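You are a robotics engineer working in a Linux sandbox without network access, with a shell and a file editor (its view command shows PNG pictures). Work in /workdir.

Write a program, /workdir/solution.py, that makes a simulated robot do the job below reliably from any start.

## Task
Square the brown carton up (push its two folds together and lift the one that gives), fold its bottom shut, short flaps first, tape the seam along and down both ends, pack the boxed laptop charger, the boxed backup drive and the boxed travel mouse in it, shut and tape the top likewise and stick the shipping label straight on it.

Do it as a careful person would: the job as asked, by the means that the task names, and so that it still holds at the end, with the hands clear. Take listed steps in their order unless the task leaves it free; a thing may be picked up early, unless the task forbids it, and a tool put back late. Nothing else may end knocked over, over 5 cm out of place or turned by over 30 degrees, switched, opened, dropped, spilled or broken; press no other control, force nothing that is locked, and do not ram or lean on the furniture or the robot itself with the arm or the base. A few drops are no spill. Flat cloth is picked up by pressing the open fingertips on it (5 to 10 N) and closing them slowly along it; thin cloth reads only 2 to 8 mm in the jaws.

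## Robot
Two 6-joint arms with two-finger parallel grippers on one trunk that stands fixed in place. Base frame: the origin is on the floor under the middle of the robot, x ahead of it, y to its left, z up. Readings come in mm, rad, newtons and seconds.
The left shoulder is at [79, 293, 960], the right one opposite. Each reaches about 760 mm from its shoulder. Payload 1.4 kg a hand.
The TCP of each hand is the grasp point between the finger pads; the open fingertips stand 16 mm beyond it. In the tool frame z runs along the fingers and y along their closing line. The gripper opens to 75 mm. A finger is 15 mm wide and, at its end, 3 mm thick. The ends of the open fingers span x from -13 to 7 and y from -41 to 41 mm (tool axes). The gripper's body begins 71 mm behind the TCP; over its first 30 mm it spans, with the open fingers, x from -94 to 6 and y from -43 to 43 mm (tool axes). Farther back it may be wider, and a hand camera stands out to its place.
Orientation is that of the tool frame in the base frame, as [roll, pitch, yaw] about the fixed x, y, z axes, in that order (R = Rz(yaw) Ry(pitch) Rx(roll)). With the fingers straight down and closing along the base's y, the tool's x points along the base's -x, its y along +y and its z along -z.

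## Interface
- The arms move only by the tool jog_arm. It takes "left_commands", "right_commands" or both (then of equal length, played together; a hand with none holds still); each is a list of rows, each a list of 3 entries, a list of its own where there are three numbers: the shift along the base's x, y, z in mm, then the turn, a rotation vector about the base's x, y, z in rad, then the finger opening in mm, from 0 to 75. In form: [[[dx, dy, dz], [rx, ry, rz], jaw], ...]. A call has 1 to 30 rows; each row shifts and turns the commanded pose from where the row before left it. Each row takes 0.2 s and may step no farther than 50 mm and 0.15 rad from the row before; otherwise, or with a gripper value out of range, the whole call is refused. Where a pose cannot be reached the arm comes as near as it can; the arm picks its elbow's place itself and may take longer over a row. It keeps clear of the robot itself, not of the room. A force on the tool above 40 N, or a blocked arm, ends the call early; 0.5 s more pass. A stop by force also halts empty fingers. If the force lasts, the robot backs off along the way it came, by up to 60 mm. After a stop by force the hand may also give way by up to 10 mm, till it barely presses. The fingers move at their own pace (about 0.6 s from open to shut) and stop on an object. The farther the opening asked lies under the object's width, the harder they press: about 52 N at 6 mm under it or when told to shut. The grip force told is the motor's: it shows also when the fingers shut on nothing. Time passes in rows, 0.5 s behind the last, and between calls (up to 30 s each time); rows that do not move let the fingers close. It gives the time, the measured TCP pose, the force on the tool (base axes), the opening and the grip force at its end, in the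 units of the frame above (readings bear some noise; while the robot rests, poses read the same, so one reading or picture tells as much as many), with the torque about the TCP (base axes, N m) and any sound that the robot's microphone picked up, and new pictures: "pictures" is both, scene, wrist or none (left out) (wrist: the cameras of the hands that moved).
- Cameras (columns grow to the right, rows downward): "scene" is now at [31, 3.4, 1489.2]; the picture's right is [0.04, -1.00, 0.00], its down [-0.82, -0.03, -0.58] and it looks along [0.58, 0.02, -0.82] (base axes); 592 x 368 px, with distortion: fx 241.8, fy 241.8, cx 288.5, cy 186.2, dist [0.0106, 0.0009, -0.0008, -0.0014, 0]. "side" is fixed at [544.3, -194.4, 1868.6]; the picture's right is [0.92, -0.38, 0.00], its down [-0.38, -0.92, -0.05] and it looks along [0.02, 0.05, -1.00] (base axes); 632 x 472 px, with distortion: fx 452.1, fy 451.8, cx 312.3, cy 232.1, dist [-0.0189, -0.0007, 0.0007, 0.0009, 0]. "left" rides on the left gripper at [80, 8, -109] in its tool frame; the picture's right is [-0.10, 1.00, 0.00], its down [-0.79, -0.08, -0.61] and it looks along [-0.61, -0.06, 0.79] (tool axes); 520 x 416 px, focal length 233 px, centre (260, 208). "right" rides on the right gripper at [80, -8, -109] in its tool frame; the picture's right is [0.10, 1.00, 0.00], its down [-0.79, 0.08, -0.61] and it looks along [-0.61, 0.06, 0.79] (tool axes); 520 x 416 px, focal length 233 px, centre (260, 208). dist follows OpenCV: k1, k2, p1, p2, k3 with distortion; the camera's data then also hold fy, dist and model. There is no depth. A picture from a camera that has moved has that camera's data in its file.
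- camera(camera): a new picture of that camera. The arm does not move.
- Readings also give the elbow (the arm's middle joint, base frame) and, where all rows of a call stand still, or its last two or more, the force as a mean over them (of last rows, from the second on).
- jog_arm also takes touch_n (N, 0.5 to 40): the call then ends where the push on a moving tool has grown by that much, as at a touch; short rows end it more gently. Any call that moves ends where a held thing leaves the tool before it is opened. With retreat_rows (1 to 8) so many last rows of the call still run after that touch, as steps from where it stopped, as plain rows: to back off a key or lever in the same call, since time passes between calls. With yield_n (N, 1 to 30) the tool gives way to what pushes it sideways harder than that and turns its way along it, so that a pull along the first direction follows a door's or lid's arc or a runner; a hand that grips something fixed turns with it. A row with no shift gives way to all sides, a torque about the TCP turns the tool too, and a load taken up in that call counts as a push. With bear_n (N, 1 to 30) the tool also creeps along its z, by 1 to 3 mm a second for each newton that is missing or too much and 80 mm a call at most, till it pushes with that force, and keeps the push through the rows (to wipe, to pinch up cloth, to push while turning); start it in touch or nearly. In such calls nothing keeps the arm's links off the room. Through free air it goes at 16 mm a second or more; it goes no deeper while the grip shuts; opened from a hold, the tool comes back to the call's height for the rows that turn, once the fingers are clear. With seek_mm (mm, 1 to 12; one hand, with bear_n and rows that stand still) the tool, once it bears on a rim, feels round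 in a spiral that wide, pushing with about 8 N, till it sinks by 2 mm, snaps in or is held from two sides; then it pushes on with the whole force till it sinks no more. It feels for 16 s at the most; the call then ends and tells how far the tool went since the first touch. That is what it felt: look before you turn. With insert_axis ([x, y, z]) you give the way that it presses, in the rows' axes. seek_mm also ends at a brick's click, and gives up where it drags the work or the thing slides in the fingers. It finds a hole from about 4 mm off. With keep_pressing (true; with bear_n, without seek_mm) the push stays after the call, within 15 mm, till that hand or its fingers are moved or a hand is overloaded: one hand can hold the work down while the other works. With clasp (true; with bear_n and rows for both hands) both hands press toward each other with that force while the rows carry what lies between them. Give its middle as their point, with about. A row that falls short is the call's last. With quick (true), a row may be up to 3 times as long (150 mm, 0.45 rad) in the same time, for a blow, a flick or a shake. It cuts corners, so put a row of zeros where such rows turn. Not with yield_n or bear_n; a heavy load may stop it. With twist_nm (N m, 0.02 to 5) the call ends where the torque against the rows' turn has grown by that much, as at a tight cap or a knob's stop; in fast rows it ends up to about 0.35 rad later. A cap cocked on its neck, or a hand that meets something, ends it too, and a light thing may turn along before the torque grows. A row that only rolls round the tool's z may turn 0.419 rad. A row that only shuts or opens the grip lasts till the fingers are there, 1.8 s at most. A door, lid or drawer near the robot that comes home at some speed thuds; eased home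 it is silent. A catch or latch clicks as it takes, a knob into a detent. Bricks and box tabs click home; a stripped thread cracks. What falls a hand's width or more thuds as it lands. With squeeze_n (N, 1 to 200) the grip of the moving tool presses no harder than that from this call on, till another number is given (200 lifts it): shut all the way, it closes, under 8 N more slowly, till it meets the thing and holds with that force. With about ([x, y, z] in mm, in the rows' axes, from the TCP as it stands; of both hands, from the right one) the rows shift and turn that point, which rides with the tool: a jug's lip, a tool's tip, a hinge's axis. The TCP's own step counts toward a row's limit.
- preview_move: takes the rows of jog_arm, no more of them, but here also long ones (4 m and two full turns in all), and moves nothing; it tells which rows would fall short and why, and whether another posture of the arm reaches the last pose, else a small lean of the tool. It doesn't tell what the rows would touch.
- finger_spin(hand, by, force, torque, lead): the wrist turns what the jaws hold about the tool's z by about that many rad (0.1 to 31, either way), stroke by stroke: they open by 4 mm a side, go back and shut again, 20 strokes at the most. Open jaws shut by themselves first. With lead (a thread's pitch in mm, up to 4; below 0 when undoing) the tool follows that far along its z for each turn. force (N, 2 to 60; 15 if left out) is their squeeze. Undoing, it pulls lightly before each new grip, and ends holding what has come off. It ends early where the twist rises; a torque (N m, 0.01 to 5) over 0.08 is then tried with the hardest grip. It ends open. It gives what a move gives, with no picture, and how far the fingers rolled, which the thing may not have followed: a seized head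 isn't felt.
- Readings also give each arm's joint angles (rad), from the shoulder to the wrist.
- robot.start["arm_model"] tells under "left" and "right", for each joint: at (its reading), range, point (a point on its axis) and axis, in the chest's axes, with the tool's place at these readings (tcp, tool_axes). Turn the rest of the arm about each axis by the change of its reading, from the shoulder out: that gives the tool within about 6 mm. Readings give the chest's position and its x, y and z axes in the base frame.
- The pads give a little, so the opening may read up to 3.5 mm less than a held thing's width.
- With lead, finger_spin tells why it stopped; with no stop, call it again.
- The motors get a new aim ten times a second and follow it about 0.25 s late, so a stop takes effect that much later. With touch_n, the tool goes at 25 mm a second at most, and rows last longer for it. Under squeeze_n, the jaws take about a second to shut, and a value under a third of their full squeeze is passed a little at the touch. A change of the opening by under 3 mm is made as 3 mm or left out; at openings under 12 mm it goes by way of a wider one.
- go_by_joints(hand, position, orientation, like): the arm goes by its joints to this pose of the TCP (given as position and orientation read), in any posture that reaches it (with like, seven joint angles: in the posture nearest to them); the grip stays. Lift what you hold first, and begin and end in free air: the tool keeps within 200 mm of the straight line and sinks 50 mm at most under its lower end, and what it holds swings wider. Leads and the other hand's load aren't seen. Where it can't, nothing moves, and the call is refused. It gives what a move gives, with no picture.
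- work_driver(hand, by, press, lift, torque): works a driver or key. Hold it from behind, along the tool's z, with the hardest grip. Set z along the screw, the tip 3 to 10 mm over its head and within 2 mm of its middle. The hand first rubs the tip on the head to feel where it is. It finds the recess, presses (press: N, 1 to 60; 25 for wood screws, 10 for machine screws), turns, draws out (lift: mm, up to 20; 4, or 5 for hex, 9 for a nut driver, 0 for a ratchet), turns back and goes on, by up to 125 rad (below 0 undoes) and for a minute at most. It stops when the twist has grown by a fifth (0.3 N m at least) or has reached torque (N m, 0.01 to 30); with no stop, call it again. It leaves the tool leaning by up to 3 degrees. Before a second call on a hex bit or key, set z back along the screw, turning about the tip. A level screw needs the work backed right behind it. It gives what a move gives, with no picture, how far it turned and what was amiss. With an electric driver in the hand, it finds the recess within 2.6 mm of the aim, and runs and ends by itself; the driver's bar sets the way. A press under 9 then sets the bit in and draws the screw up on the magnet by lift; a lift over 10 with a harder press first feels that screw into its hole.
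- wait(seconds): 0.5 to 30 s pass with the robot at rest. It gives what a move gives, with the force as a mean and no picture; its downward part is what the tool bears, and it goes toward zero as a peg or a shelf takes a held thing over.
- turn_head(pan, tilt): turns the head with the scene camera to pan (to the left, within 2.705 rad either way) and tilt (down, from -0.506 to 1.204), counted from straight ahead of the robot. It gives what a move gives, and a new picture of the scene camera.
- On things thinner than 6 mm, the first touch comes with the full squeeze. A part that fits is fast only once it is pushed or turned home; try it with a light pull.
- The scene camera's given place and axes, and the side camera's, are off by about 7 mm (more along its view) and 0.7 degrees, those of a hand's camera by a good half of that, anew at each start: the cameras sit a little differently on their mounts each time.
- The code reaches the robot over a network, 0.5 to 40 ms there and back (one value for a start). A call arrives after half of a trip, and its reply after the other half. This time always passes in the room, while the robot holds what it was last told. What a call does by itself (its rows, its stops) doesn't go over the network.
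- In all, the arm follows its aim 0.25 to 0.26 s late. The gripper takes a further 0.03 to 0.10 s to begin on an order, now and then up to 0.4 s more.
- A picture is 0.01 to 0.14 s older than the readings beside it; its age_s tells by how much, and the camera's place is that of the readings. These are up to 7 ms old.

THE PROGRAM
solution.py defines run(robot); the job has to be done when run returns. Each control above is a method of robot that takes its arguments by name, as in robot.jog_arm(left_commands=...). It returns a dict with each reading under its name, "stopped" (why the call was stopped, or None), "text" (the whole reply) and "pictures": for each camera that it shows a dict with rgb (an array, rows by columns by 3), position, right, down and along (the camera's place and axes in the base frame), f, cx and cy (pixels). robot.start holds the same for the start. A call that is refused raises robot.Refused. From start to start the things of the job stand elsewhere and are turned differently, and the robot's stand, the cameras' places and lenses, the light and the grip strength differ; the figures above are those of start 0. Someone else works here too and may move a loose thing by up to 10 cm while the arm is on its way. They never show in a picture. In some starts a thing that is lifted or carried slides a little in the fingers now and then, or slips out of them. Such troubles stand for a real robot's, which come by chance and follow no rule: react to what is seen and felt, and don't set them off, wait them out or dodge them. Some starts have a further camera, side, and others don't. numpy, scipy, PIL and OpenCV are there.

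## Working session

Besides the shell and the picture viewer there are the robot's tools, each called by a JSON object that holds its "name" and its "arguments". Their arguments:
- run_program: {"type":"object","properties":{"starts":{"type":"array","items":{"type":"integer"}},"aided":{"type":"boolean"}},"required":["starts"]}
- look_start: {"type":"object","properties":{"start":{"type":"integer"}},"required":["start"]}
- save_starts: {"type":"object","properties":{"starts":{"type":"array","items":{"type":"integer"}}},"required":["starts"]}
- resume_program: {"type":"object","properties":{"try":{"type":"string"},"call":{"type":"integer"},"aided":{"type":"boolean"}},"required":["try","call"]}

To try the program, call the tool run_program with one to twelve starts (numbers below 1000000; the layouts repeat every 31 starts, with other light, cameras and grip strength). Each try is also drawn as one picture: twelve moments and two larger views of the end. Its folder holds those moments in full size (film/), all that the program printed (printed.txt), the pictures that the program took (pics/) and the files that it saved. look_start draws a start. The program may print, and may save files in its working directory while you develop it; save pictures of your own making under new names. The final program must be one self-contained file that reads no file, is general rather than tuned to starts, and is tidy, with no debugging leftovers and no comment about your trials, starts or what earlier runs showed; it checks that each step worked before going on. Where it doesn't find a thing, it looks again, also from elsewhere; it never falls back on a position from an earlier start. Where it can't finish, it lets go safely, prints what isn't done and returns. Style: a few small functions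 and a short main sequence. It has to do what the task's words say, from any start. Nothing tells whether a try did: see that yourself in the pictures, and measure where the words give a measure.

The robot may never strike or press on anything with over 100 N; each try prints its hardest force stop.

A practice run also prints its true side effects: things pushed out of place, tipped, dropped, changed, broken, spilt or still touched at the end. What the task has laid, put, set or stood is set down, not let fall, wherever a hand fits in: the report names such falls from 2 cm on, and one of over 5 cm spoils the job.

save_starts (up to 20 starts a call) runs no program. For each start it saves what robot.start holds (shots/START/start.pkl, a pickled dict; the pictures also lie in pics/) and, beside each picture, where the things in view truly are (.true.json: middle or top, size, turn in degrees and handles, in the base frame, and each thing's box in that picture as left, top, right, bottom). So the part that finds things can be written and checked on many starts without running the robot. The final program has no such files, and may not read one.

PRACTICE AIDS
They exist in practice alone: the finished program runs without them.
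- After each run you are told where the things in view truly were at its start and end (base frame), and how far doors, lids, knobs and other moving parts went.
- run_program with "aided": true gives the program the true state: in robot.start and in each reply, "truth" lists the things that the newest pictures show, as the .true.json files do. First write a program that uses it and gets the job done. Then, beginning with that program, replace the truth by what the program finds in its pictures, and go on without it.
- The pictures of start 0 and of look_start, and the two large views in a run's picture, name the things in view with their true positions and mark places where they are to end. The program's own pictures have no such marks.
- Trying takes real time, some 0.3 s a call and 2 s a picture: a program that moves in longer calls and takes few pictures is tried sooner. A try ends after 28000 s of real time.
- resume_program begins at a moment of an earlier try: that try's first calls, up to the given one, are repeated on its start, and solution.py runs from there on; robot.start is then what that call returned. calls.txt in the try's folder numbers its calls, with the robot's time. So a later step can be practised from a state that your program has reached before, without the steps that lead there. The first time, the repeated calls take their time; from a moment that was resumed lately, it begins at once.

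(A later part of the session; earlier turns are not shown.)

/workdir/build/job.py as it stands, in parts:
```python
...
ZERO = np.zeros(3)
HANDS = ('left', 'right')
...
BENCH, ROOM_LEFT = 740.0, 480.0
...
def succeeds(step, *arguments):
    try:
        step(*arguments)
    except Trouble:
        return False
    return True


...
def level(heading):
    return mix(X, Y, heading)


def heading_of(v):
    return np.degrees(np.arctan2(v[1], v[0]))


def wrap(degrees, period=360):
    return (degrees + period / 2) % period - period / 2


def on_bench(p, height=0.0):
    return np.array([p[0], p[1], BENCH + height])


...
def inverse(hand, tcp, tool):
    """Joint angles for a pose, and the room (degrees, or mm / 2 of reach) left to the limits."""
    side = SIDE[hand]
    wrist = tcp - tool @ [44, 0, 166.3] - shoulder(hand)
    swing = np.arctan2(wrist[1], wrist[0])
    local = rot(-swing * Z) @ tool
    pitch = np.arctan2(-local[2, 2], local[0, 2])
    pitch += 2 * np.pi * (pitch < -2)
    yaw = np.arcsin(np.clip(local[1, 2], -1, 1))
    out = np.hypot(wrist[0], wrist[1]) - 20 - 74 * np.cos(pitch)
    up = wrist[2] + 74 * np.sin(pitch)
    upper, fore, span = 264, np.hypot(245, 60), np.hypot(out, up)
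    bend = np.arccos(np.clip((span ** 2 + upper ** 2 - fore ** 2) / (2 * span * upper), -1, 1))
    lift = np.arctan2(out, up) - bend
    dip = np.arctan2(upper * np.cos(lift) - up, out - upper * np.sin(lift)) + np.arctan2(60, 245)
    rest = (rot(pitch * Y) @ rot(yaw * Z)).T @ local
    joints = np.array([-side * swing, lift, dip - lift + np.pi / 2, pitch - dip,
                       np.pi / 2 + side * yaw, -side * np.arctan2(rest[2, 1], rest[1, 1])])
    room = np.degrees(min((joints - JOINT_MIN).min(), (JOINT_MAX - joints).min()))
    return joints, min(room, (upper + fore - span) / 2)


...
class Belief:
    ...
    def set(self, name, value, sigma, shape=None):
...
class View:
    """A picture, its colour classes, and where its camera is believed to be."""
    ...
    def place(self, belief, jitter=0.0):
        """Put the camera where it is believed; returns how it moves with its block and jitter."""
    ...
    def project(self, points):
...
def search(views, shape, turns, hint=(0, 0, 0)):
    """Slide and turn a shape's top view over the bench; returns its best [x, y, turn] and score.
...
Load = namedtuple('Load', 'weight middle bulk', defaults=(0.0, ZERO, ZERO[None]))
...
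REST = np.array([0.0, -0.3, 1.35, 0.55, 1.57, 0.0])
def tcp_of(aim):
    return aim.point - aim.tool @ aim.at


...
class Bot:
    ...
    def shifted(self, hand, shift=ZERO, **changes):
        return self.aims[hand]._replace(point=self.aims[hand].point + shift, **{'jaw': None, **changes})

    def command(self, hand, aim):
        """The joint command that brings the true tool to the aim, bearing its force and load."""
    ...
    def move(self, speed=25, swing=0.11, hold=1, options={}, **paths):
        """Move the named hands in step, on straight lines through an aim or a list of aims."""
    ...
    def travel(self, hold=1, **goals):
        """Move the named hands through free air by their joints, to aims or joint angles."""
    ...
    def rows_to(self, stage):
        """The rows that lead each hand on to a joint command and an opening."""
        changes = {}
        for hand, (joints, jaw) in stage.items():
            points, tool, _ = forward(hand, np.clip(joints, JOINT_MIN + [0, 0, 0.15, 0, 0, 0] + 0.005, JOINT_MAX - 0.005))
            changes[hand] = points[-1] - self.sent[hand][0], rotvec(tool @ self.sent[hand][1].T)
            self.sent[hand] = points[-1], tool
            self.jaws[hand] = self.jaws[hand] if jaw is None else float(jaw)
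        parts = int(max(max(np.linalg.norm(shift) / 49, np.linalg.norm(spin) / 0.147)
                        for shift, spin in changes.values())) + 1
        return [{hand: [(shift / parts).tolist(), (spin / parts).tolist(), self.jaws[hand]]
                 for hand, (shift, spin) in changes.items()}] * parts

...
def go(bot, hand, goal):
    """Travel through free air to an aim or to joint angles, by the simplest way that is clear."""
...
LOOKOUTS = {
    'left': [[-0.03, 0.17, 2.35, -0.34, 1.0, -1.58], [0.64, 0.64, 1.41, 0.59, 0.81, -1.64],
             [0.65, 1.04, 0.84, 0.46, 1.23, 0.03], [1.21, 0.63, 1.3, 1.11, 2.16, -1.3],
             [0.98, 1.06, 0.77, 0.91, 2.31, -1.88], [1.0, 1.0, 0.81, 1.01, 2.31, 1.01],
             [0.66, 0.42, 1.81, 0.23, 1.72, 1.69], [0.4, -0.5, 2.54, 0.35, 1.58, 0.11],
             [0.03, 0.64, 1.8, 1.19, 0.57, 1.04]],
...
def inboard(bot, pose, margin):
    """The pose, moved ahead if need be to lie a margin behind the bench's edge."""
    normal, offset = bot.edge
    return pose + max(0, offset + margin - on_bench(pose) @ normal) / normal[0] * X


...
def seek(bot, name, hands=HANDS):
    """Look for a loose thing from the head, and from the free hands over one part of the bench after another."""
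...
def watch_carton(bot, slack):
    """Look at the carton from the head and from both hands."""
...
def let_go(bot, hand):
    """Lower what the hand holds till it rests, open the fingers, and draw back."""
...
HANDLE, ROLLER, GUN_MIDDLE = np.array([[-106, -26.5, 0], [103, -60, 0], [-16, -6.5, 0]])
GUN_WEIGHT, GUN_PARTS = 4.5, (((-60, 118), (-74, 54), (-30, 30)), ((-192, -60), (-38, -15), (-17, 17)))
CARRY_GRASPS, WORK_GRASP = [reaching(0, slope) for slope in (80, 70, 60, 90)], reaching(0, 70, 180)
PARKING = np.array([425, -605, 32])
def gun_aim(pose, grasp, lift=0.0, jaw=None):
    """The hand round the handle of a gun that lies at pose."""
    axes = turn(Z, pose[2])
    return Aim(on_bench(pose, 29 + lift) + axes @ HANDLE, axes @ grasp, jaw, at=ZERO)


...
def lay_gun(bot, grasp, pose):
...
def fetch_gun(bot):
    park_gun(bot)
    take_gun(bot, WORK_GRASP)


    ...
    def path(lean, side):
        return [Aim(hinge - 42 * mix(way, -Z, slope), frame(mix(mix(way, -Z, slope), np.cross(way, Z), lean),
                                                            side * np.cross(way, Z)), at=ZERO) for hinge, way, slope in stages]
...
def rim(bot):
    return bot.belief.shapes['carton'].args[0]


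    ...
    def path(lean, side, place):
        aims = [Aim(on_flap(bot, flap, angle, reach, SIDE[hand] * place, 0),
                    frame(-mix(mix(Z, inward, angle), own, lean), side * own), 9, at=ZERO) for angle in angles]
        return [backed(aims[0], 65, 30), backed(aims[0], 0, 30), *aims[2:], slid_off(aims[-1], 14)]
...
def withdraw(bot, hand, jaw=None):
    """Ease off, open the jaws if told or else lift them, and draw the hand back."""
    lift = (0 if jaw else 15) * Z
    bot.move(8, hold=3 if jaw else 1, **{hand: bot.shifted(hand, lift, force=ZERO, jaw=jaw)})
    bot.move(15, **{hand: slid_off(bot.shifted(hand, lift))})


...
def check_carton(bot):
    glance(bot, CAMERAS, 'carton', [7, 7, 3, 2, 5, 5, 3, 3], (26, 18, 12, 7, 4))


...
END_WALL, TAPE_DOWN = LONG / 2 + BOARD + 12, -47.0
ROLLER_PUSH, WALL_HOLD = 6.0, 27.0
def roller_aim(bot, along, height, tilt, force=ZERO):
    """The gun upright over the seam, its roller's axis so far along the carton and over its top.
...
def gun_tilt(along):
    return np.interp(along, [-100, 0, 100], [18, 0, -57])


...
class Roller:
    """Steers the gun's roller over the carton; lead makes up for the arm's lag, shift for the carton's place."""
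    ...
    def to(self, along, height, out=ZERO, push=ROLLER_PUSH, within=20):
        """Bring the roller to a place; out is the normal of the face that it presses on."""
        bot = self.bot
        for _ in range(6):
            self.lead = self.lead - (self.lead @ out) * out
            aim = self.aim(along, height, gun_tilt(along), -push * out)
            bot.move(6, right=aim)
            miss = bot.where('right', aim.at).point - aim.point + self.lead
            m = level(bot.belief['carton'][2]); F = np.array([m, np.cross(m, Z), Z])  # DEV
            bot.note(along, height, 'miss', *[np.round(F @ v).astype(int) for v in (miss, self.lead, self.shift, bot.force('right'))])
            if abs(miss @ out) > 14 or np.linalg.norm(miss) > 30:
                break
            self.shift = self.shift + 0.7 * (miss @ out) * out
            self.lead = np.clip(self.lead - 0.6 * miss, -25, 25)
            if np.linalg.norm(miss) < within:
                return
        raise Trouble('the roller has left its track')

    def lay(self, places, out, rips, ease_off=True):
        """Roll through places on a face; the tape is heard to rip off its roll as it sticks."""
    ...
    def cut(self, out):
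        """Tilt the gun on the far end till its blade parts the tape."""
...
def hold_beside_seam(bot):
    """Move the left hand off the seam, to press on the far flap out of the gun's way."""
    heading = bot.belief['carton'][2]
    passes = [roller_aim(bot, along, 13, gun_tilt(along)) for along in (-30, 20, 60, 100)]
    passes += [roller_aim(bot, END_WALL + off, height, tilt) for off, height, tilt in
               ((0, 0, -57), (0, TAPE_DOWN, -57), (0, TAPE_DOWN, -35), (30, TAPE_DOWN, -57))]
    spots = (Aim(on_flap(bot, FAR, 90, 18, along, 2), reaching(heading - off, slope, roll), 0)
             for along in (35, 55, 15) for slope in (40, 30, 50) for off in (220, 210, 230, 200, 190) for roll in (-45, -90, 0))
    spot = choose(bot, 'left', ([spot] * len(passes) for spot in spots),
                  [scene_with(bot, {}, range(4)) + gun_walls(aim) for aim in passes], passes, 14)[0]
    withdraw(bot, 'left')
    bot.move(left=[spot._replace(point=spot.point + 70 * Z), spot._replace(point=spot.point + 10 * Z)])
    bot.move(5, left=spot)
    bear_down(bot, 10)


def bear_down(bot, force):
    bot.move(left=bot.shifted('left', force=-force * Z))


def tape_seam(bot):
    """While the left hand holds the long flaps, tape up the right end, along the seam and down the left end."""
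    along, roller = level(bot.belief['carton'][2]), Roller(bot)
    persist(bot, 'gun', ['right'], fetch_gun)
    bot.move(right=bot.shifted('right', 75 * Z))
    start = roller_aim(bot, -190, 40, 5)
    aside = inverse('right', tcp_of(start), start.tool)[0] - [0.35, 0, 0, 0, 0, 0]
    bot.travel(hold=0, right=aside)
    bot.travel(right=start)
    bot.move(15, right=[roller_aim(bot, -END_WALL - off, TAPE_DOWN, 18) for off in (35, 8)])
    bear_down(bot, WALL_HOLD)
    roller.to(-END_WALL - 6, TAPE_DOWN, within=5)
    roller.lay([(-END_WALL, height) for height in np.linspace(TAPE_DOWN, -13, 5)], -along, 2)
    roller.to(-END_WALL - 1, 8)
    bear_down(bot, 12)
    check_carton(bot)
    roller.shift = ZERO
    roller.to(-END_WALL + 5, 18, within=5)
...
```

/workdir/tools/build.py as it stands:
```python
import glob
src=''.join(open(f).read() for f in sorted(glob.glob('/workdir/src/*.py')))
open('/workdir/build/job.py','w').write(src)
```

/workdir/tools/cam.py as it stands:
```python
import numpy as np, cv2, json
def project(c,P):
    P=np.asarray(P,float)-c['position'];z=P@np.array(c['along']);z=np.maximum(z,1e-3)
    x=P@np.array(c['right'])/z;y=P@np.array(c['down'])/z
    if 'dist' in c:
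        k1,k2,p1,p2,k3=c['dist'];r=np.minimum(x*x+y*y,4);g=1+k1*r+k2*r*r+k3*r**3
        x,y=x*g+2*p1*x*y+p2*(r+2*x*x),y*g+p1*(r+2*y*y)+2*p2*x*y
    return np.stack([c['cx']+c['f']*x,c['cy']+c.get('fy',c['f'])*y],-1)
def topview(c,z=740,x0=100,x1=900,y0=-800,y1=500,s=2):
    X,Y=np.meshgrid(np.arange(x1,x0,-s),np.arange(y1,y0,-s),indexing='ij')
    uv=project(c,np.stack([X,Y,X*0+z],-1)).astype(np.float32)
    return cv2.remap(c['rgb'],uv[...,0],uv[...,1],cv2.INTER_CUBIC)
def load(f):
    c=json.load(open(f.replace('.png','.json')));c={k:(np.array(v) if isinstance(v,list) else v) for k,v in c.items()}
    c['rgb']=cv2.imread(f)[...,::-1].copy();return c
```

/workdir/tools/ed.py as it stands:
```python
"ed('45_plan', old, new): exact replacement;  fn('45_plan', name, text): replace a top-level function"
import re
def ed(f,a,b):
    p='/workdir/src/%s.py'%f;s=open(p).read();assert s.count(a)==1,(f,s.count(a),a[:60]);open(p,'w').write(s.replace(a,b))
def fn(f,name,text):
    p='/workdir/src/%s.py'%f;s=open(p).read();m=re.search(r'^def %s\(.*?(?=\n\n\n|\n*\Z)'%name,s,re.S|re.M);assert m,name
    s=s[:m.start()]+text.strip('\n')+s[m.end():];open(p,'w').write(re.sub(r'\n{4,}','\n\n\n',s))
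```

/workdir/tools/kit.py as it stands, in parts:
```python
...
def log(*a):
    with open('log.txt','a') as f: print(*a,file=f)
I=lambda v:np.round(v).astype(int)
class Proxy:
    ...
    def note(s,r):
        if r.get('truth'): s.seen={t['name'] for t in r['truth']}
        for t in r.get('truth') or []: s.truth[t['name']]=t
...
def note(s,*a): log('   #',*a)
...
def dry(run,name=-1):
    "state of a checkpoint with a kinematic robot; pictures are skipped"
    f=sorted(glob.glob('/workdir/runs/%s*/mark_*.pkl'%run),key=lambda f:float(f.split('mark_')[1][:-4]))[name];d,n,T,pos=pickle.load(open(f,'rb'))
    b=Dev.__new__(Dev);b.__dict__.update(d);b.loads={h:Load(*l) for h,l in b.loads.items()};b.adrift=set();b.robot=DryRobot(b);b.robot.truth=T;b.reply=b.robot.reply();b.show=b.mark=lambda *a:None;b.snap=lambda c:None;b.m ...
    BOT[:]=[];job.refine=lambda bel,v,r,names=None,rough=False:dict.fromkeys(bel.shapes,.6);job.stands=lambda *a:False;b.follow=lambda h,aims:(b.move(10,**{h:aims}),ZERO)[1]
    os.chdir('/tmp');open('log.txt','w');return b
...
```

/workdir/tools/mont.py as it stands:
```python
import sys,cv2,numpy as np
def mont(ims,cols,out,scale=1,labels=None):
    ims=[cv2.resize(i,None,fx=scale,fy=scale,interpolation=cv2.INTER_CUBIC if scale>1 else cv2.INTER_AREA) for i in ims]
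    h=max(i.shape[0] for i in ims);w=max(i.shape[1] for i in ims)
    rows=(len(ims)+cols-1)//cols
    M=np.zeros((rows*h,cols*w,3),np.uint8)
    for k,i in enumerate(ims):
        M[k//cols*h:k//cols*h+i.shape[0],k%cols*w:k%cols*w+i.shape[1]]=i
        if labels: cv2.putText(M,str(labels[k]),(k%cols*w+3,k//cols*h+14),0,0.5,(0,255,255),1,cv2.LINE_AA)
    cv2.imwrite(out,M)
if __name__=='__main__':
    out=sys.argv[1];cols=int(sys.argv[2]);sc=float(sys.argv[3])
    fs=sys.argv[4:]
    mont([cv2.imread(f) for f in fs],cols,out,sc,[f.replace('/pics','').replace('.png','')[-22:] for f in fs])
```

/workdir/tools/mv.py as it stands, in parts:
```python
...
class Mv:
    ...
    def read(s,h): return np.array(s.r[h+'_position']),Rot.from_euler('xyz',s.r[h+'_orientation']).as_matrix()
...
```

```bash
cd /workdir && cat > /tmp/u.py <<'EOF'
import sys; sys.path.insert(0,'/workdir/tools')
from kit import *
for run in ('131_start100','131_start17'):
    b=dry(run,4);print(run,b.belief['carton'],np.degrees(b.belief['right'][:6]),b.belief['right'][6:9])
    b.loads['right']=Load(GUN_WEIGHT,(GUN_MIDDLE-HANDLE)@WORK_GRASP)
    for al,h,t in [(-190,40,5),(-155,-47,18),(-126,-47,18),(-120,-13,18),(-121,8,18),(-115,18,18),(-97,18,None),(-95,13,None),(-70,13,None),(-40,13,None),(0,13,None),(50,13,None),(100,13,None),(120,-47,-57)]:
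        a=roller_aim(b,al,h,gun_tilt(al) if t is None else t);q,room=inverse('right',tcp_of(a)-b.belief['right'][6:9],a.tool)
        print(al,h,np.degrees(q),round(room,1),np.degrees(b.command('right',a)))
EOF
python3 /tmp/u.py; grep -n "# -115.5 18" -A3 runs/131_start100/log.txt | cut -c1-200; tail -5 runs/131_start100/calls.txt
```

```text
131_start100 [ 467.6 -171.6  132.3   -1.2   90.    90.    90.    90. ] [-0.8 -0.8  0.4 -5.  -1.5  0.8] [-18.3  -1.9   2.2]
-190 40 [-17.   52.4  13.8  60.8  34.6 -26.4] -15.4 [-16.2  52.   12.7  63.   34.5 -27.6]
-155 -47 [-18.7  63.6  13.8  54.6  29.1 -19. ] -1.3 [-17.9  63.2  12.7  58.1  28.6 -19. ]
-126 -47 [-17.1  46.   47.3  36.8  30.3 -16.9] 11.0 [-16.3  45.7  46.2  40.3  29.8 -16.8]
-120 -13 [-16.8  47.6  36.6  45.6  30.6 -16.5] 5.1 [-16.   47.3  35.5  49.   30.1 -16.4]
-121 8 [-16.9  56.8  13.8  59.2  30.5 -16.6] -0.9 [-16.   56.4  12.7  62.7  30.1 -16.5]
-115 18 [-16.5  55.6  13.8  60.1  30.8 -16.1] -1.3 [-15.7  55.2  12.7  63.5  30.4 -16.1]
-97 18 [-15.3  41.9  39.3  46.8  32.  -15.1] 6.4 [-14.4  41.6  38.2  50.1  31.6 -15. ]
-95 13 [-15.   39.7  44.3  43.8  32.3 -15.1] 9.1 [-14.2  39.4  43.1  47.1  31.9 -15. ]
-70 13 [-11.7  26.6  63.9  33.6  36.4 -15.3] 24.3 [-10.9  26.4  62.8  36.5  36.4 -15.5]
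-40 13 [ -6.8  14.7  79.5  26.1  42.4 -15.6] 40.4 [ -6.   14.6  78.3  28.4  42.6 -16.2]
0 13 [  1.7   1.7  94.1  19.8  52.3 -16.3] 50.3 [  2.6   1.7  92.9  21.5  53.  -17.3]
50 13 [ 37.2 -17.6 117.7   7.5  94.5 -28.6] 57.3 [ 38.1 -17.4 116.3   8.5  96.6 -31.2]
100 13 [ 72.   -5.9 130.  -18.7 135.6 -47.4] 42.4 [ 72.8  -5.6 128.9 -15.8 138.2 -51.2]
120 -47 [ 75.2   3.4 136.2 -33.2 138.7 -46.2] 38.8 [ 76.    3.6 135.1 -30.  141.4 -49.9]
131_start17 [ 465.3 -173.1  131.1   -1.8   90.    90.    90.    90. ] [-0.6 -1.   0.6  2.6 -1.1 -4.5] [13.4  0.8 -3.9]
-190 40 [-19.   49.4  13.8  64.5  33.9 -27.3] -3.7 [-18.4  49.2  12.5  59.   33.2 -23.3]
-155 -47 [-20.8  43.5  49.6  39.9  28.5 -20.3] 12.5 [-20.2  43.4  48.2  35.4  27.3 -15.4]
-126 -47 [-19.2  34.9  64.4  31.8  29.7 -18.1] 24.8 [-18.6  34.8  63.   27.2  28.6 -13.2]
-120 -13 [-18.8  34.7  57.   39.   30.  -17.6] 18.1 [-18.2  34.6  55.6  34.3  28.9 -12.7]
-121 8 [-18.9  36.9  48.4  45.4  29.9 -17.7] 11.7 [-18.3  36.9  47.   40.8  28.8 -12.8]
-115 18 [-18.5  36.2  47.4  46.8  30.2 -17.2] 11.0 [-17.9  36.1  46.   42.1  29.1 -12.3]
-97 18 [-17.2  29.9  57.5  41.4  31.4 -16. ] 18.6 [-16.6  29.8  56.2  36.6  30.4 -11.1]
-95 13 [-16.9  28.5  60.7  39.3  31.7 -15.9] 21.4 [-16.3  28.5  59.3  34.5  30.8 -11.1]
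-70 13 [-13.4  17.6  75.1  31.9  36.  -15.8] 34.0 [-12.8  17.7  73.6  26.7  35.4 -11.2]
-40 13 [ -8.1   6.5  87.9  25.9  42.3 -15.7] 40.3 [ -7.5   6.7  86.4  20.1  42.1 -11.4]
0 13 [  1.5  -6.1 100.3  21.1  53.1 -15.8] 51.1 [  2.1  -5.8  98.7  14.7  53.5 -12. ]
50 13 [ 42.2 -23.2 119.7  11.2 100.4 -26.7] 55.2 [ 42.8 -22.7 118.2   4.4 102.2 -24.4]
100 13 [ 77.8  -7.6 129.4 -14.  142.3 -44.4] 35.7 [ 78.5  -7.2 128.  -18.3 145.  -43.1]
120 -47 [ 80.8   1.5 135.6 -28.1 145.2 -42.8] 32.8 [ 81.4   1.9 134.3 -32.1 147.9 -41.5]
271:   # -115.5 18 miss [ 3 -2  2] [-4  0 -1] [0 0 0] [-1  1 -4]
272-   # -97 18 miss [-53  12   2] [-6  1 -2] [0 0 0] [-1 -1 -5]
273-FAILED Trouble('the roller has left its track') [('steps', 139), ('tape_seam', 1795), ('to', 1735)]
274-   >  [ 411 -220  861] yaw -48.0 tilt 90  bbf=90.3 fbf=90.3 lbf=90.0 lw=90.0 rbf=90.0 
324 548.6 s camera
325 548.6 s camera
326 550.1 s jog_arm
327 551.5 s jog_arm
328 551.5 s camera
```

```bash
cd /workdir && cat > /tmp/u.py <<'EOF'
import sys; sys.path.insert(0,'/workdir/tools')
from kit import *
for r in sorted(glob.glob('/workdir/runs/1[123]*_start*')):
    L=open(r+'/log.txt').read() if os.path.exists(r+'/log.txt') else ''
    m=re.search(r'pinned \[(.*?)\]',L)
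    if not m: continue
    d=np.array(m[1].split(),float)
    f=sorted(glob.glob(r+'/mark_*.pkl'),key=lambda f:float(f.split('mark_')[1][:-4]))[-1];B=pickle.load(open(f,'rb'))[0]['belief']
    print(r[14:],d,'L',B['left'][6:9]-[*d,0],'R',B['right'][6:9]-[*d,0],'scene',B['scene'][:2]-d)
EOF
python3 /tmp/u.py | tail -22
```

```text
113_start17 [ 1.5 -2.5] L [-13.6  -1.6  -0.5] R [11.1  3.  -3.9] scene [1.4 3.4]
113_start25 [1.1 3.9] L [-11.5  -1.9  -0.5] R [ 6.8  1.4 -4.5] scene [-7.7 -4.8]
113_start28 [2.4 0.4] L [ 9.  -0.2 -1.4] R [-5.2 -0.1  1.4] scene [-7.1 -3.2]
113_start3 [ 1.3 -4.1] L [ 9.8 -4.7 -2.2] R [ 0.2 -0.   1. ] scene [-7.   7.1]
113_start5 [ 7.5 -1.3] L [-4.5 -2.3 -2.9] R [-3.3  1.1 -3.2] scene [-3.8 -0.1]
113_start8 [ 0.7 -4.1] L [ 6.5 -3.2 -2.2] R [-9.8 -0.2  0.3] scene [ 2.2 -4.1]
121_start0 [ 3.  -5.7] L [-11.5   1.3  -0.4] R [ 5.8 -4.1 -3.3] scene [-1.   0.4]
121_start100 [-0.5  0.7] L [ 0.6 -5.9  0.6] R [-18.9  -3.6   0.7] scene [-1.9  3.1]
121_start102 [ 4.1 -1.9] L [ 2.  -1.6 -0.7] R [ 9.3 -2.6 -1.2] scene [-5.1  4.1]
121_start14 [ 3.5 -1.7] L [19.6 -5.2 -2.7] R [-15.4  -4.5   0.4] scene [ 7.4 -8.5]
121_start17 [ 1.3 -2.5] L [-12.7  -1.7  -1. ] R [11.1  3.1 -5.5] scene [3.5 5. ]
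121_start25 [2.1 3.3] L [-13.1  -2.    0. ] R [ 5.8  0.9 -4. ] scene [-8.3 -4.1]
121_start3 [ 1.5 -4. ] L [ 8.2 -4.4 -1.6] R [-2.2  0.2  0.4] scene [-8.6  6.9]
121_start5 [ 6.9 -1.2] L [-4.  -1.7 -2.4] R [-3.1  0.9 -2.3] scene [-2. -0.]
131_start0 [ 3.1 -5.7] L [-12.7   2.5   0.8] R [ 4.1 -3.6 -2.7] scene [-0.8  2.4]
131_start100 [-0.3  1. ] L [-0.2 -6.   0.3] R [-18.   -2.9   2.2] scene [-0.7  3.2]
131_start14 [ 3.3 -1.7] L [20.2 -6.4 -3.9] R [-14.   -4.7  -1.4] scene [ 8.2 -9.1]
131_start17 [ 1.5 -2.4] L [-13.5  -1.1   0.5] R [10.7  3.1 -3.2] scene [1.4 3.9]
131_start22 [4.4 4.3] L [-4.7 -6.  -2.5] R [-0.8 -0.8 -2.1] scene [-4.1 10.3]
131_start25 [1.6 3.7] L [-10.7  -2.3   1. ] R [ 6.1  0.4 -3.3] scene [-7.7 -2.3]
131_start3 [ 1.3 -4.1] L [10.  -3.4 -1.9] R [-1.3 -0.2  1.6] scene [-8.4  8.6]
131_start8 [ 1.  -4.9] L [ 6.5 -3.3 -2.6] R [-10.   -0.3  -0.3] scene [ 1.9 -1.5]
```

```bash
cd /workdir && python3 - <<'EOF'
import sys; sys.path.insert(0,'tools')
from ed import *
ed('10_base','(2 * span * upper), -1, 1))','(2 * span * upper), -1, 0.996))')
ed('40_arms','JOINT_MIN + [0, 0, 0.15, 0, 0, 0] + 0.005','JOINT_MIN + 0.005')
fn('66_tape','gun_tilt','''def gun_tilt(along, height):
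    return np.interp(along, [-100, 0, 100], [18 if height < 0 else 10, 0, -57])''')
ed('66_tape','gun_tilt(along), -push','gun_tilt(along, height), -push')
ed('66_tape','13, gun_tilt(along))','13, gun_tilt(along, 13))')
ed('66_tape','roller_aim(bot, -190, 40, 5)','roller_aim(bot, -170, 30, 0)')
ed('66_tape','for off in (35, 8)]','for off in (28, 8)]')
EOF
python3 tools/build.py; cat > /tmp/u.py <<'EOF'
import sys; sys.path.insert(0,'/workdir/tools')
from kit import *
for run in ('131_start100',):
    b=dry(run,4);print(run,b.belief['carton'],np.degrees(b.belief['right'][:6]),b.belief['right'][6:9])
    b.loads['right']=Load(GUN_WEIGHT,(GUN_MIDDLE-HANDLE)@WORK_GRASP)
    for al,h,t in [(-170,30,0),(-148,-47,18),(-126,-47,18),(-120,-13,18),(-121,8,None),(-115,18,None),(-97,18,None),(-95,13,None),(-150,70,-5)]:
        a=roller_aim(b,al,h,gun_tilt(al,h) if t is None else t);q,room=inverse('right',tcp_of(a)-b.belief['right'][6:9],a.tool)
        print(al,h,np.degrees(q),round(room,1),np.degrees(b.command('right',a)))
EOF
python3 /tmp/u.py; grep -n "2.64, 0.09" src/*.py | head -2; python3 - <<'EOF'
import sys; sys.path.insert(0,'/workdir/build')
from job import *
print(min(q[2] for h in HANDS for q in LOOKOUTS[h]))
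EOF
```

```text
131_start100 [ 467.6 -171.6  132.3   -1.2   90.    90.    90.    90. ] [-0.8 -0.8  0.4 -5.  -1.5  0.8] [-18.3  -1.9   2.2]
-170 30 [-14.1  40.4  34.1  48.9  38.5 -27.3] 4.1 [-13.3  40.1  33.   51.2  38.7 -28.3]
-148 -47 [-18.3  56.9  26.8  47.7  29.4 -18.5] 1.7 [-17.5  56.5  25.7  51.3  28.9 -18.4]
-126 -47 [-17.1  46.   47.3  36.8  30.3 -16.9] 11.0 [-16.3  45.7  46.2  40.3  29.8 -16.8]
-120 -13 [-16.8  47.6  36.6  45.6  30.6 -16.5] 5.1 [-16.   47.3  35.5  49.   30.1 -16.4]
-121 8 [-14.4  36.7  47.8  41.3  35.1 -19.9] 11.3 [-13.5  36.5  46.7  44.2  35.  -20.3]
-115 18 [-14.   36.1  46.5  42.9  35.4 -19.5] 10.5 [-13.1  35.8  45.4  45.7  35.4 -19.9]
-97 18 [-12.6  30.3  56.   38.1  36.7 -18.5] 17.4 [-11.8  30.1  54.9  40.8  36.6 -18.9]
-95 13 [-12.4  29.1  59.1  36.   36.9 -18.4] 19.9 [-11.5  28.9  57.9  38.7  36.9 -18.8]
-150 70 [-10.7  31.9  38.5  49.6  42.9 -28.3] 6.0 [ -9.9  31.7  37.3  51.5  43.4 -29.6]
src/50_survey.py:13:              [-0.49, -0.04, 2.5, -0.18, 1.44, 0.9], [-0.36, -0.24, 2.64, 0.09, 0.91, -0.82],
0.77
```

```bash
cd /workdir && python3 - <<'EOF'
import sys; sys.path.insert(0,'tools')
from ed import *
fn('66_tape','tape_seam','''def gun_gate(bot):
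    """The gun upright off the carton's right end, and joint angles that have it swung aside from there."""
    aim = roller_aim(bot, -170, 30, 0)
    return aim, inverse('right', tcp_of(aim), aim.tool)[0] - [0.35, 0, 0, 0, 0, 0]


def bring_gun(bot):
    fetch_gun(bot)
    bot.move(right=bot.shifted('right', 75 * Z))
    gate, aside = gun_gate(bot)
    bot.travel(hold=0, right=aside)
    bot.travel(right=gate)


def put_gun_by(bot):
    """Lift the gun over the carton and lay it down again."""
    park, above = inboard(bot, PARKING, 85), BENCH + rim(bot) + 60 - bot.aims['right'].point[2]
    bot.move(right=[bot.shifted('right', above * Z, force=ZERO), roller_aim(bot, 0, 75, -10), roller_aim(bot, -150, 70, -5)])
    bot.travel(hold=0, right=gun_gate(bot)[1])
    bot.travel(right=gun_aim(park, WORK_GRASP, 120))
    lay_gun(bot, WORK_GRASP, park)


def run_tape(bot):
    """While the left hand holds the long flaps, tape up the right end, along the seam and down the left end."""
    along, roller = level(bot.belief['carton'][2]), Roller(bot)
    bot.move(15, right=[roller_aim(bot, -END_WALL - off, TAPE_DOWN, 18) for off in (28, 8)])
    bear_down(bot, WALL_HOLD)
    roller.to(-END_WALL - 6, TAPE_DOWN, within=5)
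    roller.lay([(-END_WALL, height) for height in np.linspace(TAPE_DOWN, -13, 5)], -along, 2)
    roller.to(-END_WALL - 1, 8)
    bear_down(bot, 12)
    check_carton(bot)
    roller.shift = ZERO
    roller.to(-END_WALL + 5, 18, within=5)
    roller.to(-97, 18, within=6)
    roller.lead = roller.lead - (roller.lead @ along) * along
    roller.lay([(place, 13) for place in range(-95, -30, 10)], Z, 2)
    hold_beside_seam(bot)
    roller.lay([(place, 13) for place in range(-30, 91, 10)], Z, 4, ease_off=False)
    if all(succeeds(roller.to, 100, 13, Z, push) for push in (ROLLER_PUSH, 3)):
        roller.to(104, 17)
        roller.to(END_WALL - 2, 14, within=4)
    roller.to(END_WALL + 5, -4, within=4)
    bear_down(bot, WALL_HOLD)
    roller.lay([(END_WALL, height) for height in np.linspace(-10, TAPE_DOWN, 5)], along, 2)
    roller.cut(along)


def tape_seam(bot):
    persist(bot, 'gun', ['right'], bring_gun)
    try:
        run_tape(bot)
    finally:
        withdraw(bot, 'left')
        go(bot, 'left', REST)
        if not succeeds(put_gun_by, bot):
            recover(bot, 'gun', ['right'])
    watch_carton(bot, [8, 8, 4, 1, 1, 1, 1, 1])
''')
fn('50_survey','persist','''def recover(bot, name, hands):
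    for hand in hands:
        let_go(bot, hand)
    seek(bot, name, hands)


def persist(bot, name, hands, step, *arguments, tries=4):
    """Do a step with a loose thing; after a trouble let go, look for the thing, and try again."""
    for _ in range(tries - 1):
        try:
            return step(bot, *arguments)
        except Trouble as trouble:
            bot.note('RETRY', name, trouble)
            recover(bot, name, hands)
    return step(bot, *arguments)
''')
EOF
python3 tools/build.py; tools/seg 131_start22 "" FAILED 170 | grep -vE "^(go|take_gun|withdraw|lay_gun|look_ar|slide_fla)" | head -50
```

```text
 # find mat [430. -135. -45.] 0.21
 # find carton [410. -110. -138.] 0.69
 # find gun [215. -535. -36.] 0.47
 # find feeder [630. -50. -132.] 0.48
 # find charger [495. 90. 54.] 0.81
 # find drive [565. 25. 54.] 0.69
 # find mouse [580. 180. 150.] 0.81
 # fits {'mat': 0.69, 'carton': 0.59, 'gun': 0.45, 'feeder': 0.26, 'charger': 0.67, 'drive': 0.52, 'mouse': 0.73}
 # edge -45 186 errs ch [-4.1 -4. 0.2] dr [-5.2 -4.2 0. ] mo [-3.9 -4.7 0.1] fe [-4.8 -3.9 0.1] ca [-4.1 -3.4 -0.6] gu [-8.1 -2.1 -0.8]
pinned [4.4 4.3] ch [0.3 0.3 0.2] dr [-0.8 0.1 0. ] mo [0.5 -0.4 0.1] fe [-0.4 0.5 0.1] ca [0.2 0.9 -0.6] gu [-3.7 2.2 -0.8]
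 > done 0 [421 -92 742] yaw -136 tilt 0 
MARK 0 find the things call 61 t 129.4
 # ease right 2 (-31, 90, 0)
 # confirm gun 0.63 [219.4 -530.8 -30.8] [220. -535. -30.]
 # fit confirm gun 0.46 [219.6 -531.2 -29.9] 
 # push [0. -74. 70.] right 75 (43, 50, 0) 6 [357.1 -131. -114.3]
 # confirm carton 0.65 [421.1 -91.2 -136.6] [420. -80. -138.]
 # fit confirm carton 0.09 [423.9 -89.9 -134.2] 
 # find carton [300. -120. -96.] 0.68
 # fit slide_flat carton 0.61 [304. -122.5 -97.6] 
 # push [0. -37. 48.] right 75 (-98, 90, -180) 9 [290.9 -169.7 -89.9]
 # confirm carton 0.36 [304. -122.5 -97.6] [310. -115. -90.]
 # fit confirm carton 0.26 [304.8 -121.2 -97.4] 
 # find carton [285. -170. -90.] 0.67
 # fit slide_flat carton 0.59 [288.6 -169.7 -91.8] 
 # push [2. 37. 12.] right 0 (-34, 85, -90) 9 [291.7 -157.8 -93.7]
 # confirm carton 0.82 [288.6 -169.7 -91.8] [285. -170. -90.]
 # fit confirm carton 0.40 [288.8 -170.2 -91.9] 
 # find carton [295. -160. -96.] 0.71
 # fit slide_flat carton 0.43 [297. -159.8 -95.4] 
 # push [0. -37. 12.] right 75 (-95, 90, -180) 9 [293.6 -171.6 -93.5]
 # confirm carton 0.38 [297. -159.8 -95.4] [300. -150. -90.]
 # fit confirm carton 0.27 [295.3 -159.5 -95.4] 
 # find carton [295. -170. -90.] 0.68
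 # fit slide_flat carton 0.61 [293.9 -169.7 -94.3] 
 # push [2. 0. 12.] right 75 (86, 90, -180) 9 [294.8 -157.7 -94.3]
 # confirm carton 0.8 [293.9 -169.7 -94.3] [295. -170. -90.]
 # fit confirm carton 0.60 [294.9 -169.8 -94.7] 
 # find carton [300. -160. -96.] 0.68
 # fit slide_flat carton 0.62 [296.1 -159.9 -94.4] 
 # push [0. -37. 12.] right 75 (-94, 90, -180) 9 [292.9 -171.7 -92.5]
 # confirm carton 0.38 [296.1 -159.9 -94.4] [295. -150. -90.]
 # fit confirm carton 0.27 [294.1 -158.9 -94.6] 
 # find carton [290. -170. -90.] 0.68
 # fit slide_flat carton 0.61 [292.4 -170.4 -93. ] 
 # push [2. 18. 12.] right 75 (87, 90, -180) 9 [294.3 -158.5 -93.9]
 # confirm carton 0.79 [292.4 -170.4 -93. ] [290. -170. -90.]
 # fit confirm carton 0.61 [292.9 -170.9 -93.3] 
 # find carton [290. -160. -90.] 0.67
 # fit slide_flat carton 0.59 [292.5 -159.4 -93.4] 
```

{"name": "look_start", "arguments": {"start": 22}}

```text
time: 0.0
left_position: [306.3, 139.2, 956.3]
left_orientation: [3.14, 0.01, 3.135]
left_contact_force: [-0.9, 0.0, 0.2]
left_ft_torque: [-0.04, 0.0, 0.01]
left_finger_gap: 74.9
left_gripper_force: 0.1
left_joint angles: [0.51, 0.223, 0.0, 1.669, 1.241, 1.578, 0.503]
left_elbow: [128.0, 261.9, 1217.1]
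right_position: [305.6, -135.3, 956.7]
right_orientation: [3.129, 0.003, -3.133]
right_contact_force: [-0.3, 0.0, 0.2]
right_ft_torque: [0.01, 0.03, 0.01]
right_finger_gap: 74.9
right_gripper_force: 0.1
right_joint angles: [0.513, 0.229, 0.0, 1.662, 1.243, 1.562, 0.504]
right_elbow: [129.9, -260.9, 1216.9]
chest position: [-0.1, 0.0, 960.0]
chest axes: [[1.0, 0.0, 0.0], [0.0, 1.0, 0.0], [0.0, 0.0, 1.0]]
head pan, tilt: [0.068, 1.012]
pictures: runs/134_start22/pics/000_scene.png, runs/134_start22/pics/000_right.png, runs/134_start22/pics/000_left.png, runs/134_start22/pics/000_side.png
```

```bash
cd /workdir && python3 tools/mont.py /tmp/m.png 2 1.2 runs/134_start22/pics/000_scene.png runs/134_start22/pics/000_side.png; grep -E "^slide_fla" runs/131_start22/log.txt | head -6 | sed -E 's/ +/ /g'
```

```text
slide_fla:1244 168 r [467 48 741] e [ 2 -3 -3] [-1 0 0] F [1 0 1] g75 
slide_fla:1245 173 r [338 -5 741] e [ 3 -1 -2] [ 0 0 -1] F [ 0 0 -1] g75 
slide_fla:1246 174 r [349 29 791] e [ 0 -1 -2] [0 0 1] F [ 0 0 -2] g75 
slide_fla:1244 195 r [280 7 742] e [-4 -3 -2] [-1 1 0] F [ 1 2 -1] g75 
slide_fla:1245 198 r [253 -64 741] e [-1 -1 -3] [0 0 0] F [ 0 -1 -1] g75 
slide_fla:1246 200 r [255 -24 790] e [ 1 3 -4] [0 0 1] F [ 0 -1 0] g75 
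```

View /tmp/m.png

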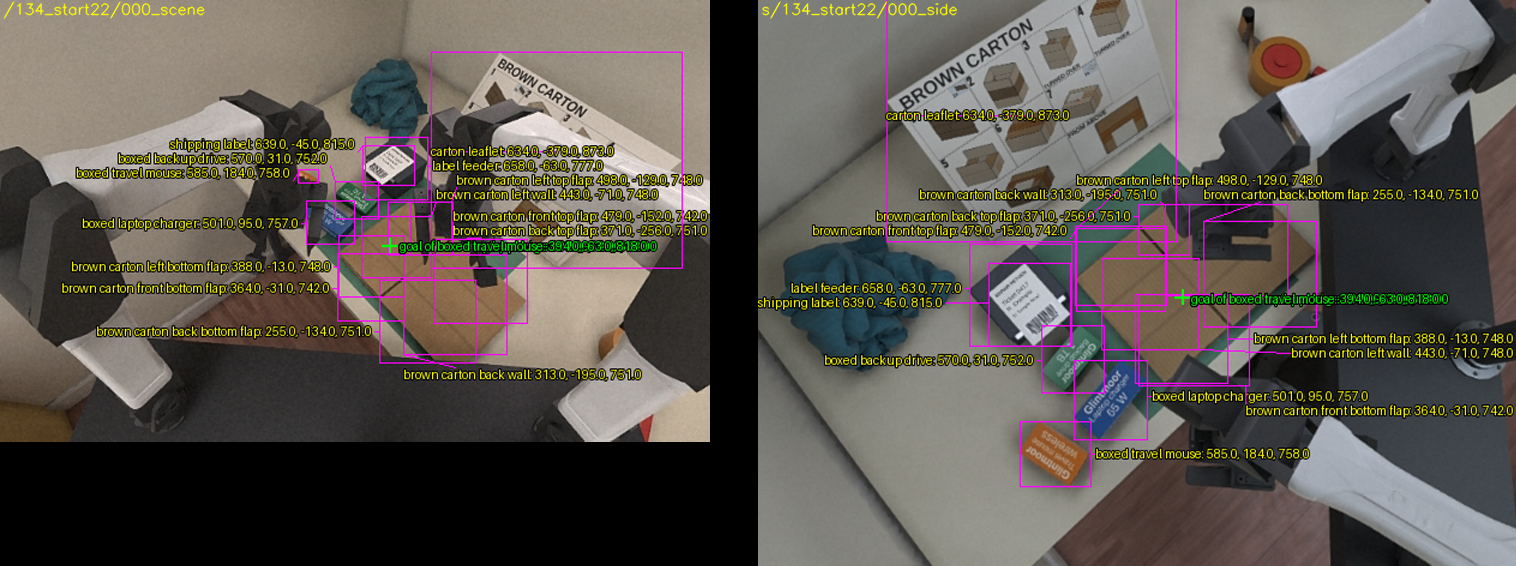

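```bash
cd /workdir && P=runs/131_start22/pics; ls $P/*.png | awk -F/ '{print $4}' | awk -F_ '$1>=78 && $1<=135' | tr '\n' ' '; grep -E "^(go|slide)" runs/131_start22/log.txt | sed -n 1,14p | sed -E 's/ +/ /g'
```

```text
078_side.png 084_scene.png 085_right.png 103_scene.png 104_right.png 110_right.png 113_scene.png 118_scene.png 119_right.png 124_right.png 128_scene.png 132_scene.png 133_right.png go:911 135 r [ 117 -503 853] e [ 2 -4 -1] [-1 0 0] F [0 2 1] g60 
go:911 148 r [ 349 -684 831] e [0 0 2] [-1 -1 -1] F [-2 2 -4] g22 
go:911 157 l [ 438 299 1338] e [-2 -1 1] [1 0 0] F [0 0 0] g75 
go:910 162 r [481 -3 851] e [ 1 -69 -29] [-14 2 -11] F [ 6 -8 -5] g70 
go:911 164 r [481 55 797] e [ 6 -6 3] [-1 -2 -1] F [-2 0 0] g75 
slide_fla:1244 168 r [467 48 741] e [ 2 -3 -3] [-1 0 0] F [1 0 1] g75 
slide_fla:1245 173 r [338 -5 741] e [ 3 -1 -2] [ 0 0 -1] F [ 0 0 -1] g75 
slide_fla:1246 174 r [349 29 791] e [ 0 -1 -2] [0 0 1] F [ 0 0 -2] g75 
go:911 180 r [ 444 -299 1337] e [4 1 0] [-1 -1 0] F [0 0 0] g75 
go:911 186 l [ 437 300 1338] e [-2 0 0] [1 0 0] F [1 0 1] g75 
go:911 191 r [288 28 798] e [1 4 4] [1 0 0] F [-1 -1 0] g75 
slide_fla:1244 195 r [280 7 742] e [-4 -3 -2] [-1 1 0] F [ 1 2 -1] g75 
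slide_fla:1245 198 r [253 -64 741] e [-1 -1 -3] [0 0 0] F [ 0 -1 -1] g75 
slide_fla:1246 200 r [255 -24 790] e [ 1 3 -4] [0 0 1] F [ 0 -1 0] g75 
```

```bash
cd /workdir && P=runs/131_start22/pics; python3 tools/mont.py /tmp/m.png 2 1.1 $P/103_scene.png $P/104_right.png $P/110_right.png $P/113_scene.png
```

```text
(no output)
```

View /tmp/m.png

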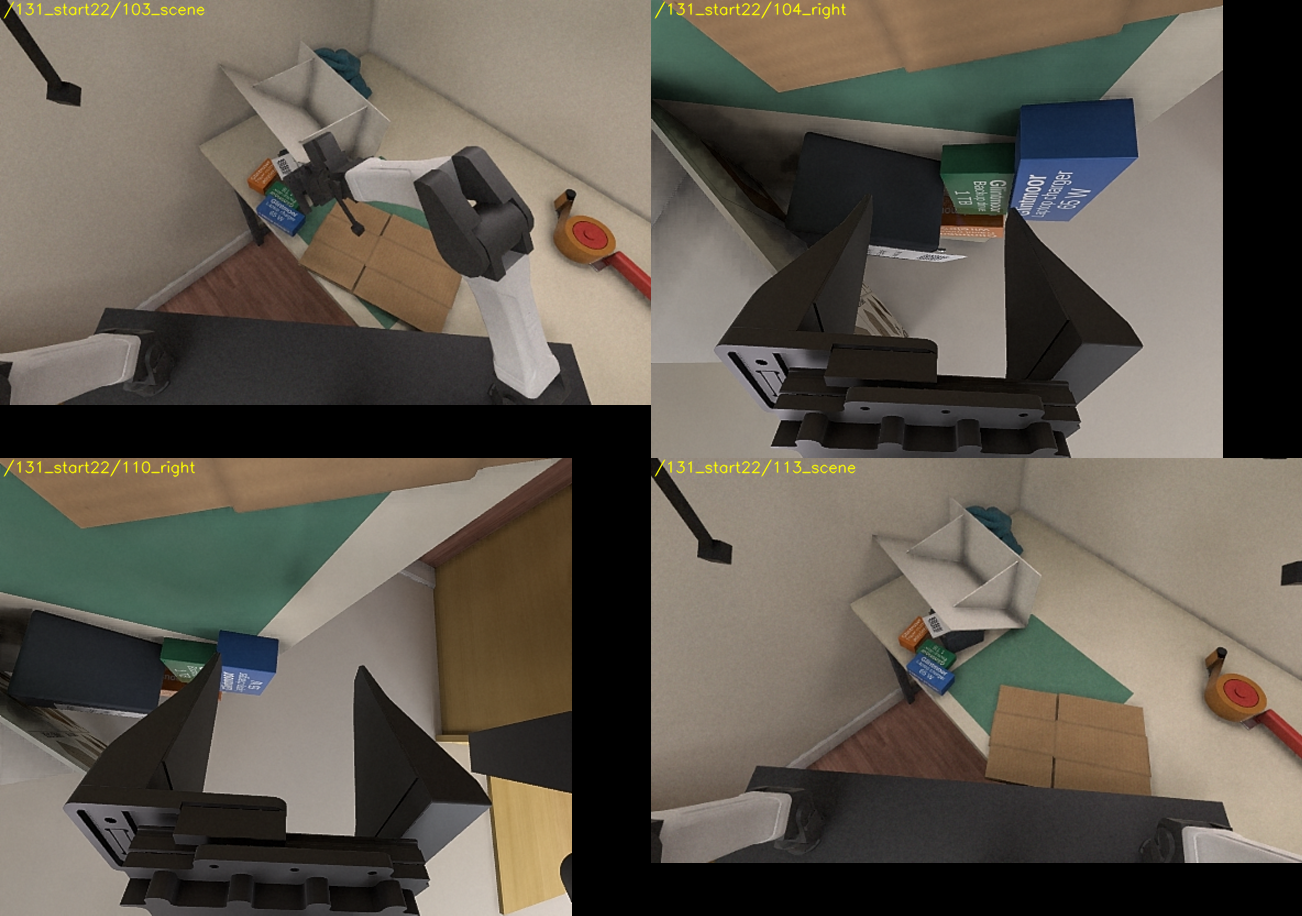

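```bash
cd /workdir && cat > /tmp/u.py <<'EOF'
import sys,json; sys.path.insert(0,'/workdir/tools')
from kit import *
names=set()
for s in range(31):
    T={}
    for f in glob.glob('/workdir/shots/%d/pics/*.true.json'%s):
        j=json.load(open(f))
        for t in (j if isinstance(j,list) else j.get('things',j)): T[t['name']]=t
    names|=set(T)
    if s==22: print({k:v for k,v in T.items() if 'leaf' in k})
    L=T.get('carton leaflet');C=T.get('brown carton');F=T.get('label feeder')
    print(s,L and (I(L['centre']),L['yaw'],L.get('size')),C and (I(C['centre'][:2]),C['yaw']),F and (I(F['centre'][:2]),F['yaw']))
print([n for n in names if 'brown' not in n])
EOF
python3 /tmp/u.py; cat tools/edge.py | head -20
```

```text
0 None (array([ 526, -158]), -86.0) (array([633,  64]), -94.0)
1 None (array([ 450, -115]), -90.0) (array([640, 120]), -90.0)
2 None (array([ 477, -145]), -115.0) (array([608, 116]), -60.0)
3 None (array([465, -90]), -64.0) (array([639, 187]), -84.0)
4 None (array([ 406, -187]), -10.0) (array([573,  93]), -97.0)
5 None None (array([617, 163]), -99.0)
6 None (array([500, -93]), -79.0) (array([653, 172]), -99.0)
7 None (array([ 408, -149]), -79.0) (array([606,  91]), -72.0)
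8 None None None
9 None (array([ 480, -138]), -53.0) (array([688, 110]), -94.0)
10 None (array([ 447, -160]), -64.0) (array([588, 116]), -83.0)
11 None None (array([690,  70]), -90.0)
12 None (array([ 476, -158]), -77.0) (array([689, 140]), -99.0)
13 None None (array([560, 123]), -72.0)
14 None (array([ 484, -190]), -74.0) (array([647, 107]), -52.0)
15 None None None
16 None (array([ 500, -165]), -90.0) (array([690,  70]), -90.0)
17 None None None
18 None (array([ 431, -255]), -8.0) (array([604,  87]), -124.0)
19 None (array([ 423, -173]), -24.0) (array([598,  68]), -91.0)
20 None (array([447, -81]), -96.0) None
21 None (array([ 500, -165]), -90.0) None
{'carton leaflet': {'name': 'carton leaflet', 'centre': [634.0, -379.0, 873.0], 'size': [420.0, 193.0, 265.0], 'yaw': -140.0, 'tilt': 0, 'foot_top_z': [740.0, 1005.0], 'box': [0, 240, 133, 416]}}
22 (array([ 634, -379,  873]), -140.0, [420.0, 193.0, 265.0]) None (array([658, -63]), -135.0)
23 None (array([ 533, -122]), -98.0) (array([690,  70]), -90.0)
24 None None (array([672, 159]), -90.0)
25 None None None
26 None (array([ 518, -107]), -97.0) (array([665,  65]), -94.0)
27 None None (array([685,  91]), -94.0)
28 None (array([ 450, -103]), 5.0) (array([630, 190]), -77.0)
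29 None (array([ 525, -211]), -75.0) (array([697,  63]), -80.0)
30 None (array([ 448, -223]), -86.0) (array([584,  92]), -92.0)
['boxed travel mouse', 'boxed laptop charger', 'carton leaflet', 'label feeder', 'boxed backup drive', 'shipping label', 'red tape gun']
import sys; sys.path.insert(0,'/workdir/tools')
from dev import *
from cam import *
import pickle,itertools
from scipy.optimize import least_squares
from scipy.ndimage import map_coordinates
np.set_printoptions(precision=2)
def tone(c):
    tv=topview(c,x0=380,x1=700,y0=-600,y1=400,s=5).reshape(-1,3).astype(float);tv=tv[tv.min(1)>40]
    br=tv.min(1);W=np.median(tv[(br>np.percentile(br,80))&(br<np.percentile(br,95))],0)
    im=cv2.GaussianBlur(c['rgb'].astype(np.float32),(0,0),0.8);L=np.log((im+4)/(W+4))
    c['im']=im;c['a']=L[...,0]-L[...,1];c['b']=L[...,2]-L[...,1];c['l']=L.mean(2)
    a,b,l=c['a'],c['b'],c['l']
    c['cls']=dict(mat=(a<-.22)&(a>-.65)&(abs(b)<.16)&(l>-1.3),table=(abs(a)<.09)&(abs(b)<.12)&(l>-.55),card=(a>.1)&(a<.3)&(b<-.12)&(b>-.38)&(l>-1.1),
      blue=(b>.25),orange=(a>.3)&(b<-.3),drive=(a<-.5)&(b<-.1),dark=(l<-.9)&(abs(a)<.25)&(abs(b)<.3),white=(l>-.3)&(abs(a)<.1)&(b>-.05),floor=(a>.15)&(b>-.1))
    c['cls']['ground']=c['cls']['mat']|c['cls']['table']
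def hits(c,A,B,N,ci,co,reach,step=8):
    "edge A-B (arrays), N points to inside"
    n=max(2,int(np.linalg.norm(B-A)/step));P=A+np.linspace(.05,.95,n)[:,None]*(B-A)
    P=P[(P-c['position'])@c['along']>40]
```

```bash
cd /workdir && cat > /tmp/u.py <<'EOF'
import sys,json; sys.path.insert(0,'/workdir/tools')
from kit import *
from PIL import Image
from mont import mont
ims=[];lab=[]
for s in range(31):
    j=json.load(open('/workdir/shots/%d/pics/000_scene.json'%s));j['rgb']=np.array(Image.open('/workdir/shots/%d/pics/000_scene.png'%s).convert('RGB'))
    fs=[f for f in glob.glob('/workdir/runs/*_start%d/mark_*.pkl'%s) if int(f.split('/')[3].split('_')[0])>=96]
    if not fs: print(s,'none');continue
    try: d=pickle.load(open(sorted(fs)[-1],'rb'))[0]
    except Exception as e: print(s,e);continue
    B=d['belief'];v=View('scene',j);v.place(B);m=B['mat'];e=d.get('edge');h=heading_of(e[0]) if e else 0
    h=h+wrap(m[2]-h,90);n,t=level(h),level(h+90)
    print(s,I(m[:2]),round(h),e and round(on_bench(m)@e[0]-e[1]),end=' | ')
    foot=on_bench(m)+220*n-29*t;P=np.array([foot-210*t,foot+210*t,foot+210*t+134*n+265*Z,foot-210*t+134*n+265*Z])
    im=j['rgb'][...,::-1].copy();cv2.polylines(im,[v.project(P).round().astype(np.int32)],True,(0,0,255));ims.append(im[40:260,170:560]);lab.append(s)
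mont(ims,5,'/tmp/m.png',1,lab)
EOF
python3 /tmp/u.py
```

```text
0 [ 547 -132] 0 225 | 1 [499 -83] 0 210 | 2 [ 498 -132] 0 209 | 3 [500 -31] 0 211 | 4 [ 450 -132] 0 210 | 5 [498 -83] 0 219 | 6 [549 -34] 0 233 | 7 [ 500 -133] 0 211 | 8 [ 550 -133] 0 215 | 9 [ 549 -133] 0 235 | 10 [450 -84] 0 211 | 11 [ 549 -132] 0 235 | 12 [549 -84] 0 225 | 13 [ 449 -132] 0 205 | 14 [ 549 -139] 0 230 | 15 none
16 none
17 [ 549 -133] 0 224 | 18 none
19 [ 496 -133] 0 207 | 20 none
21 none
22 [ 438 -127] -45 213 | 23 none
24 none
25 [ 596 -135] -1 255 | 26 none
27 none
28 [498 -32] 0 214 | 29 none
30 [ 495 -133] 0 206 | 
```

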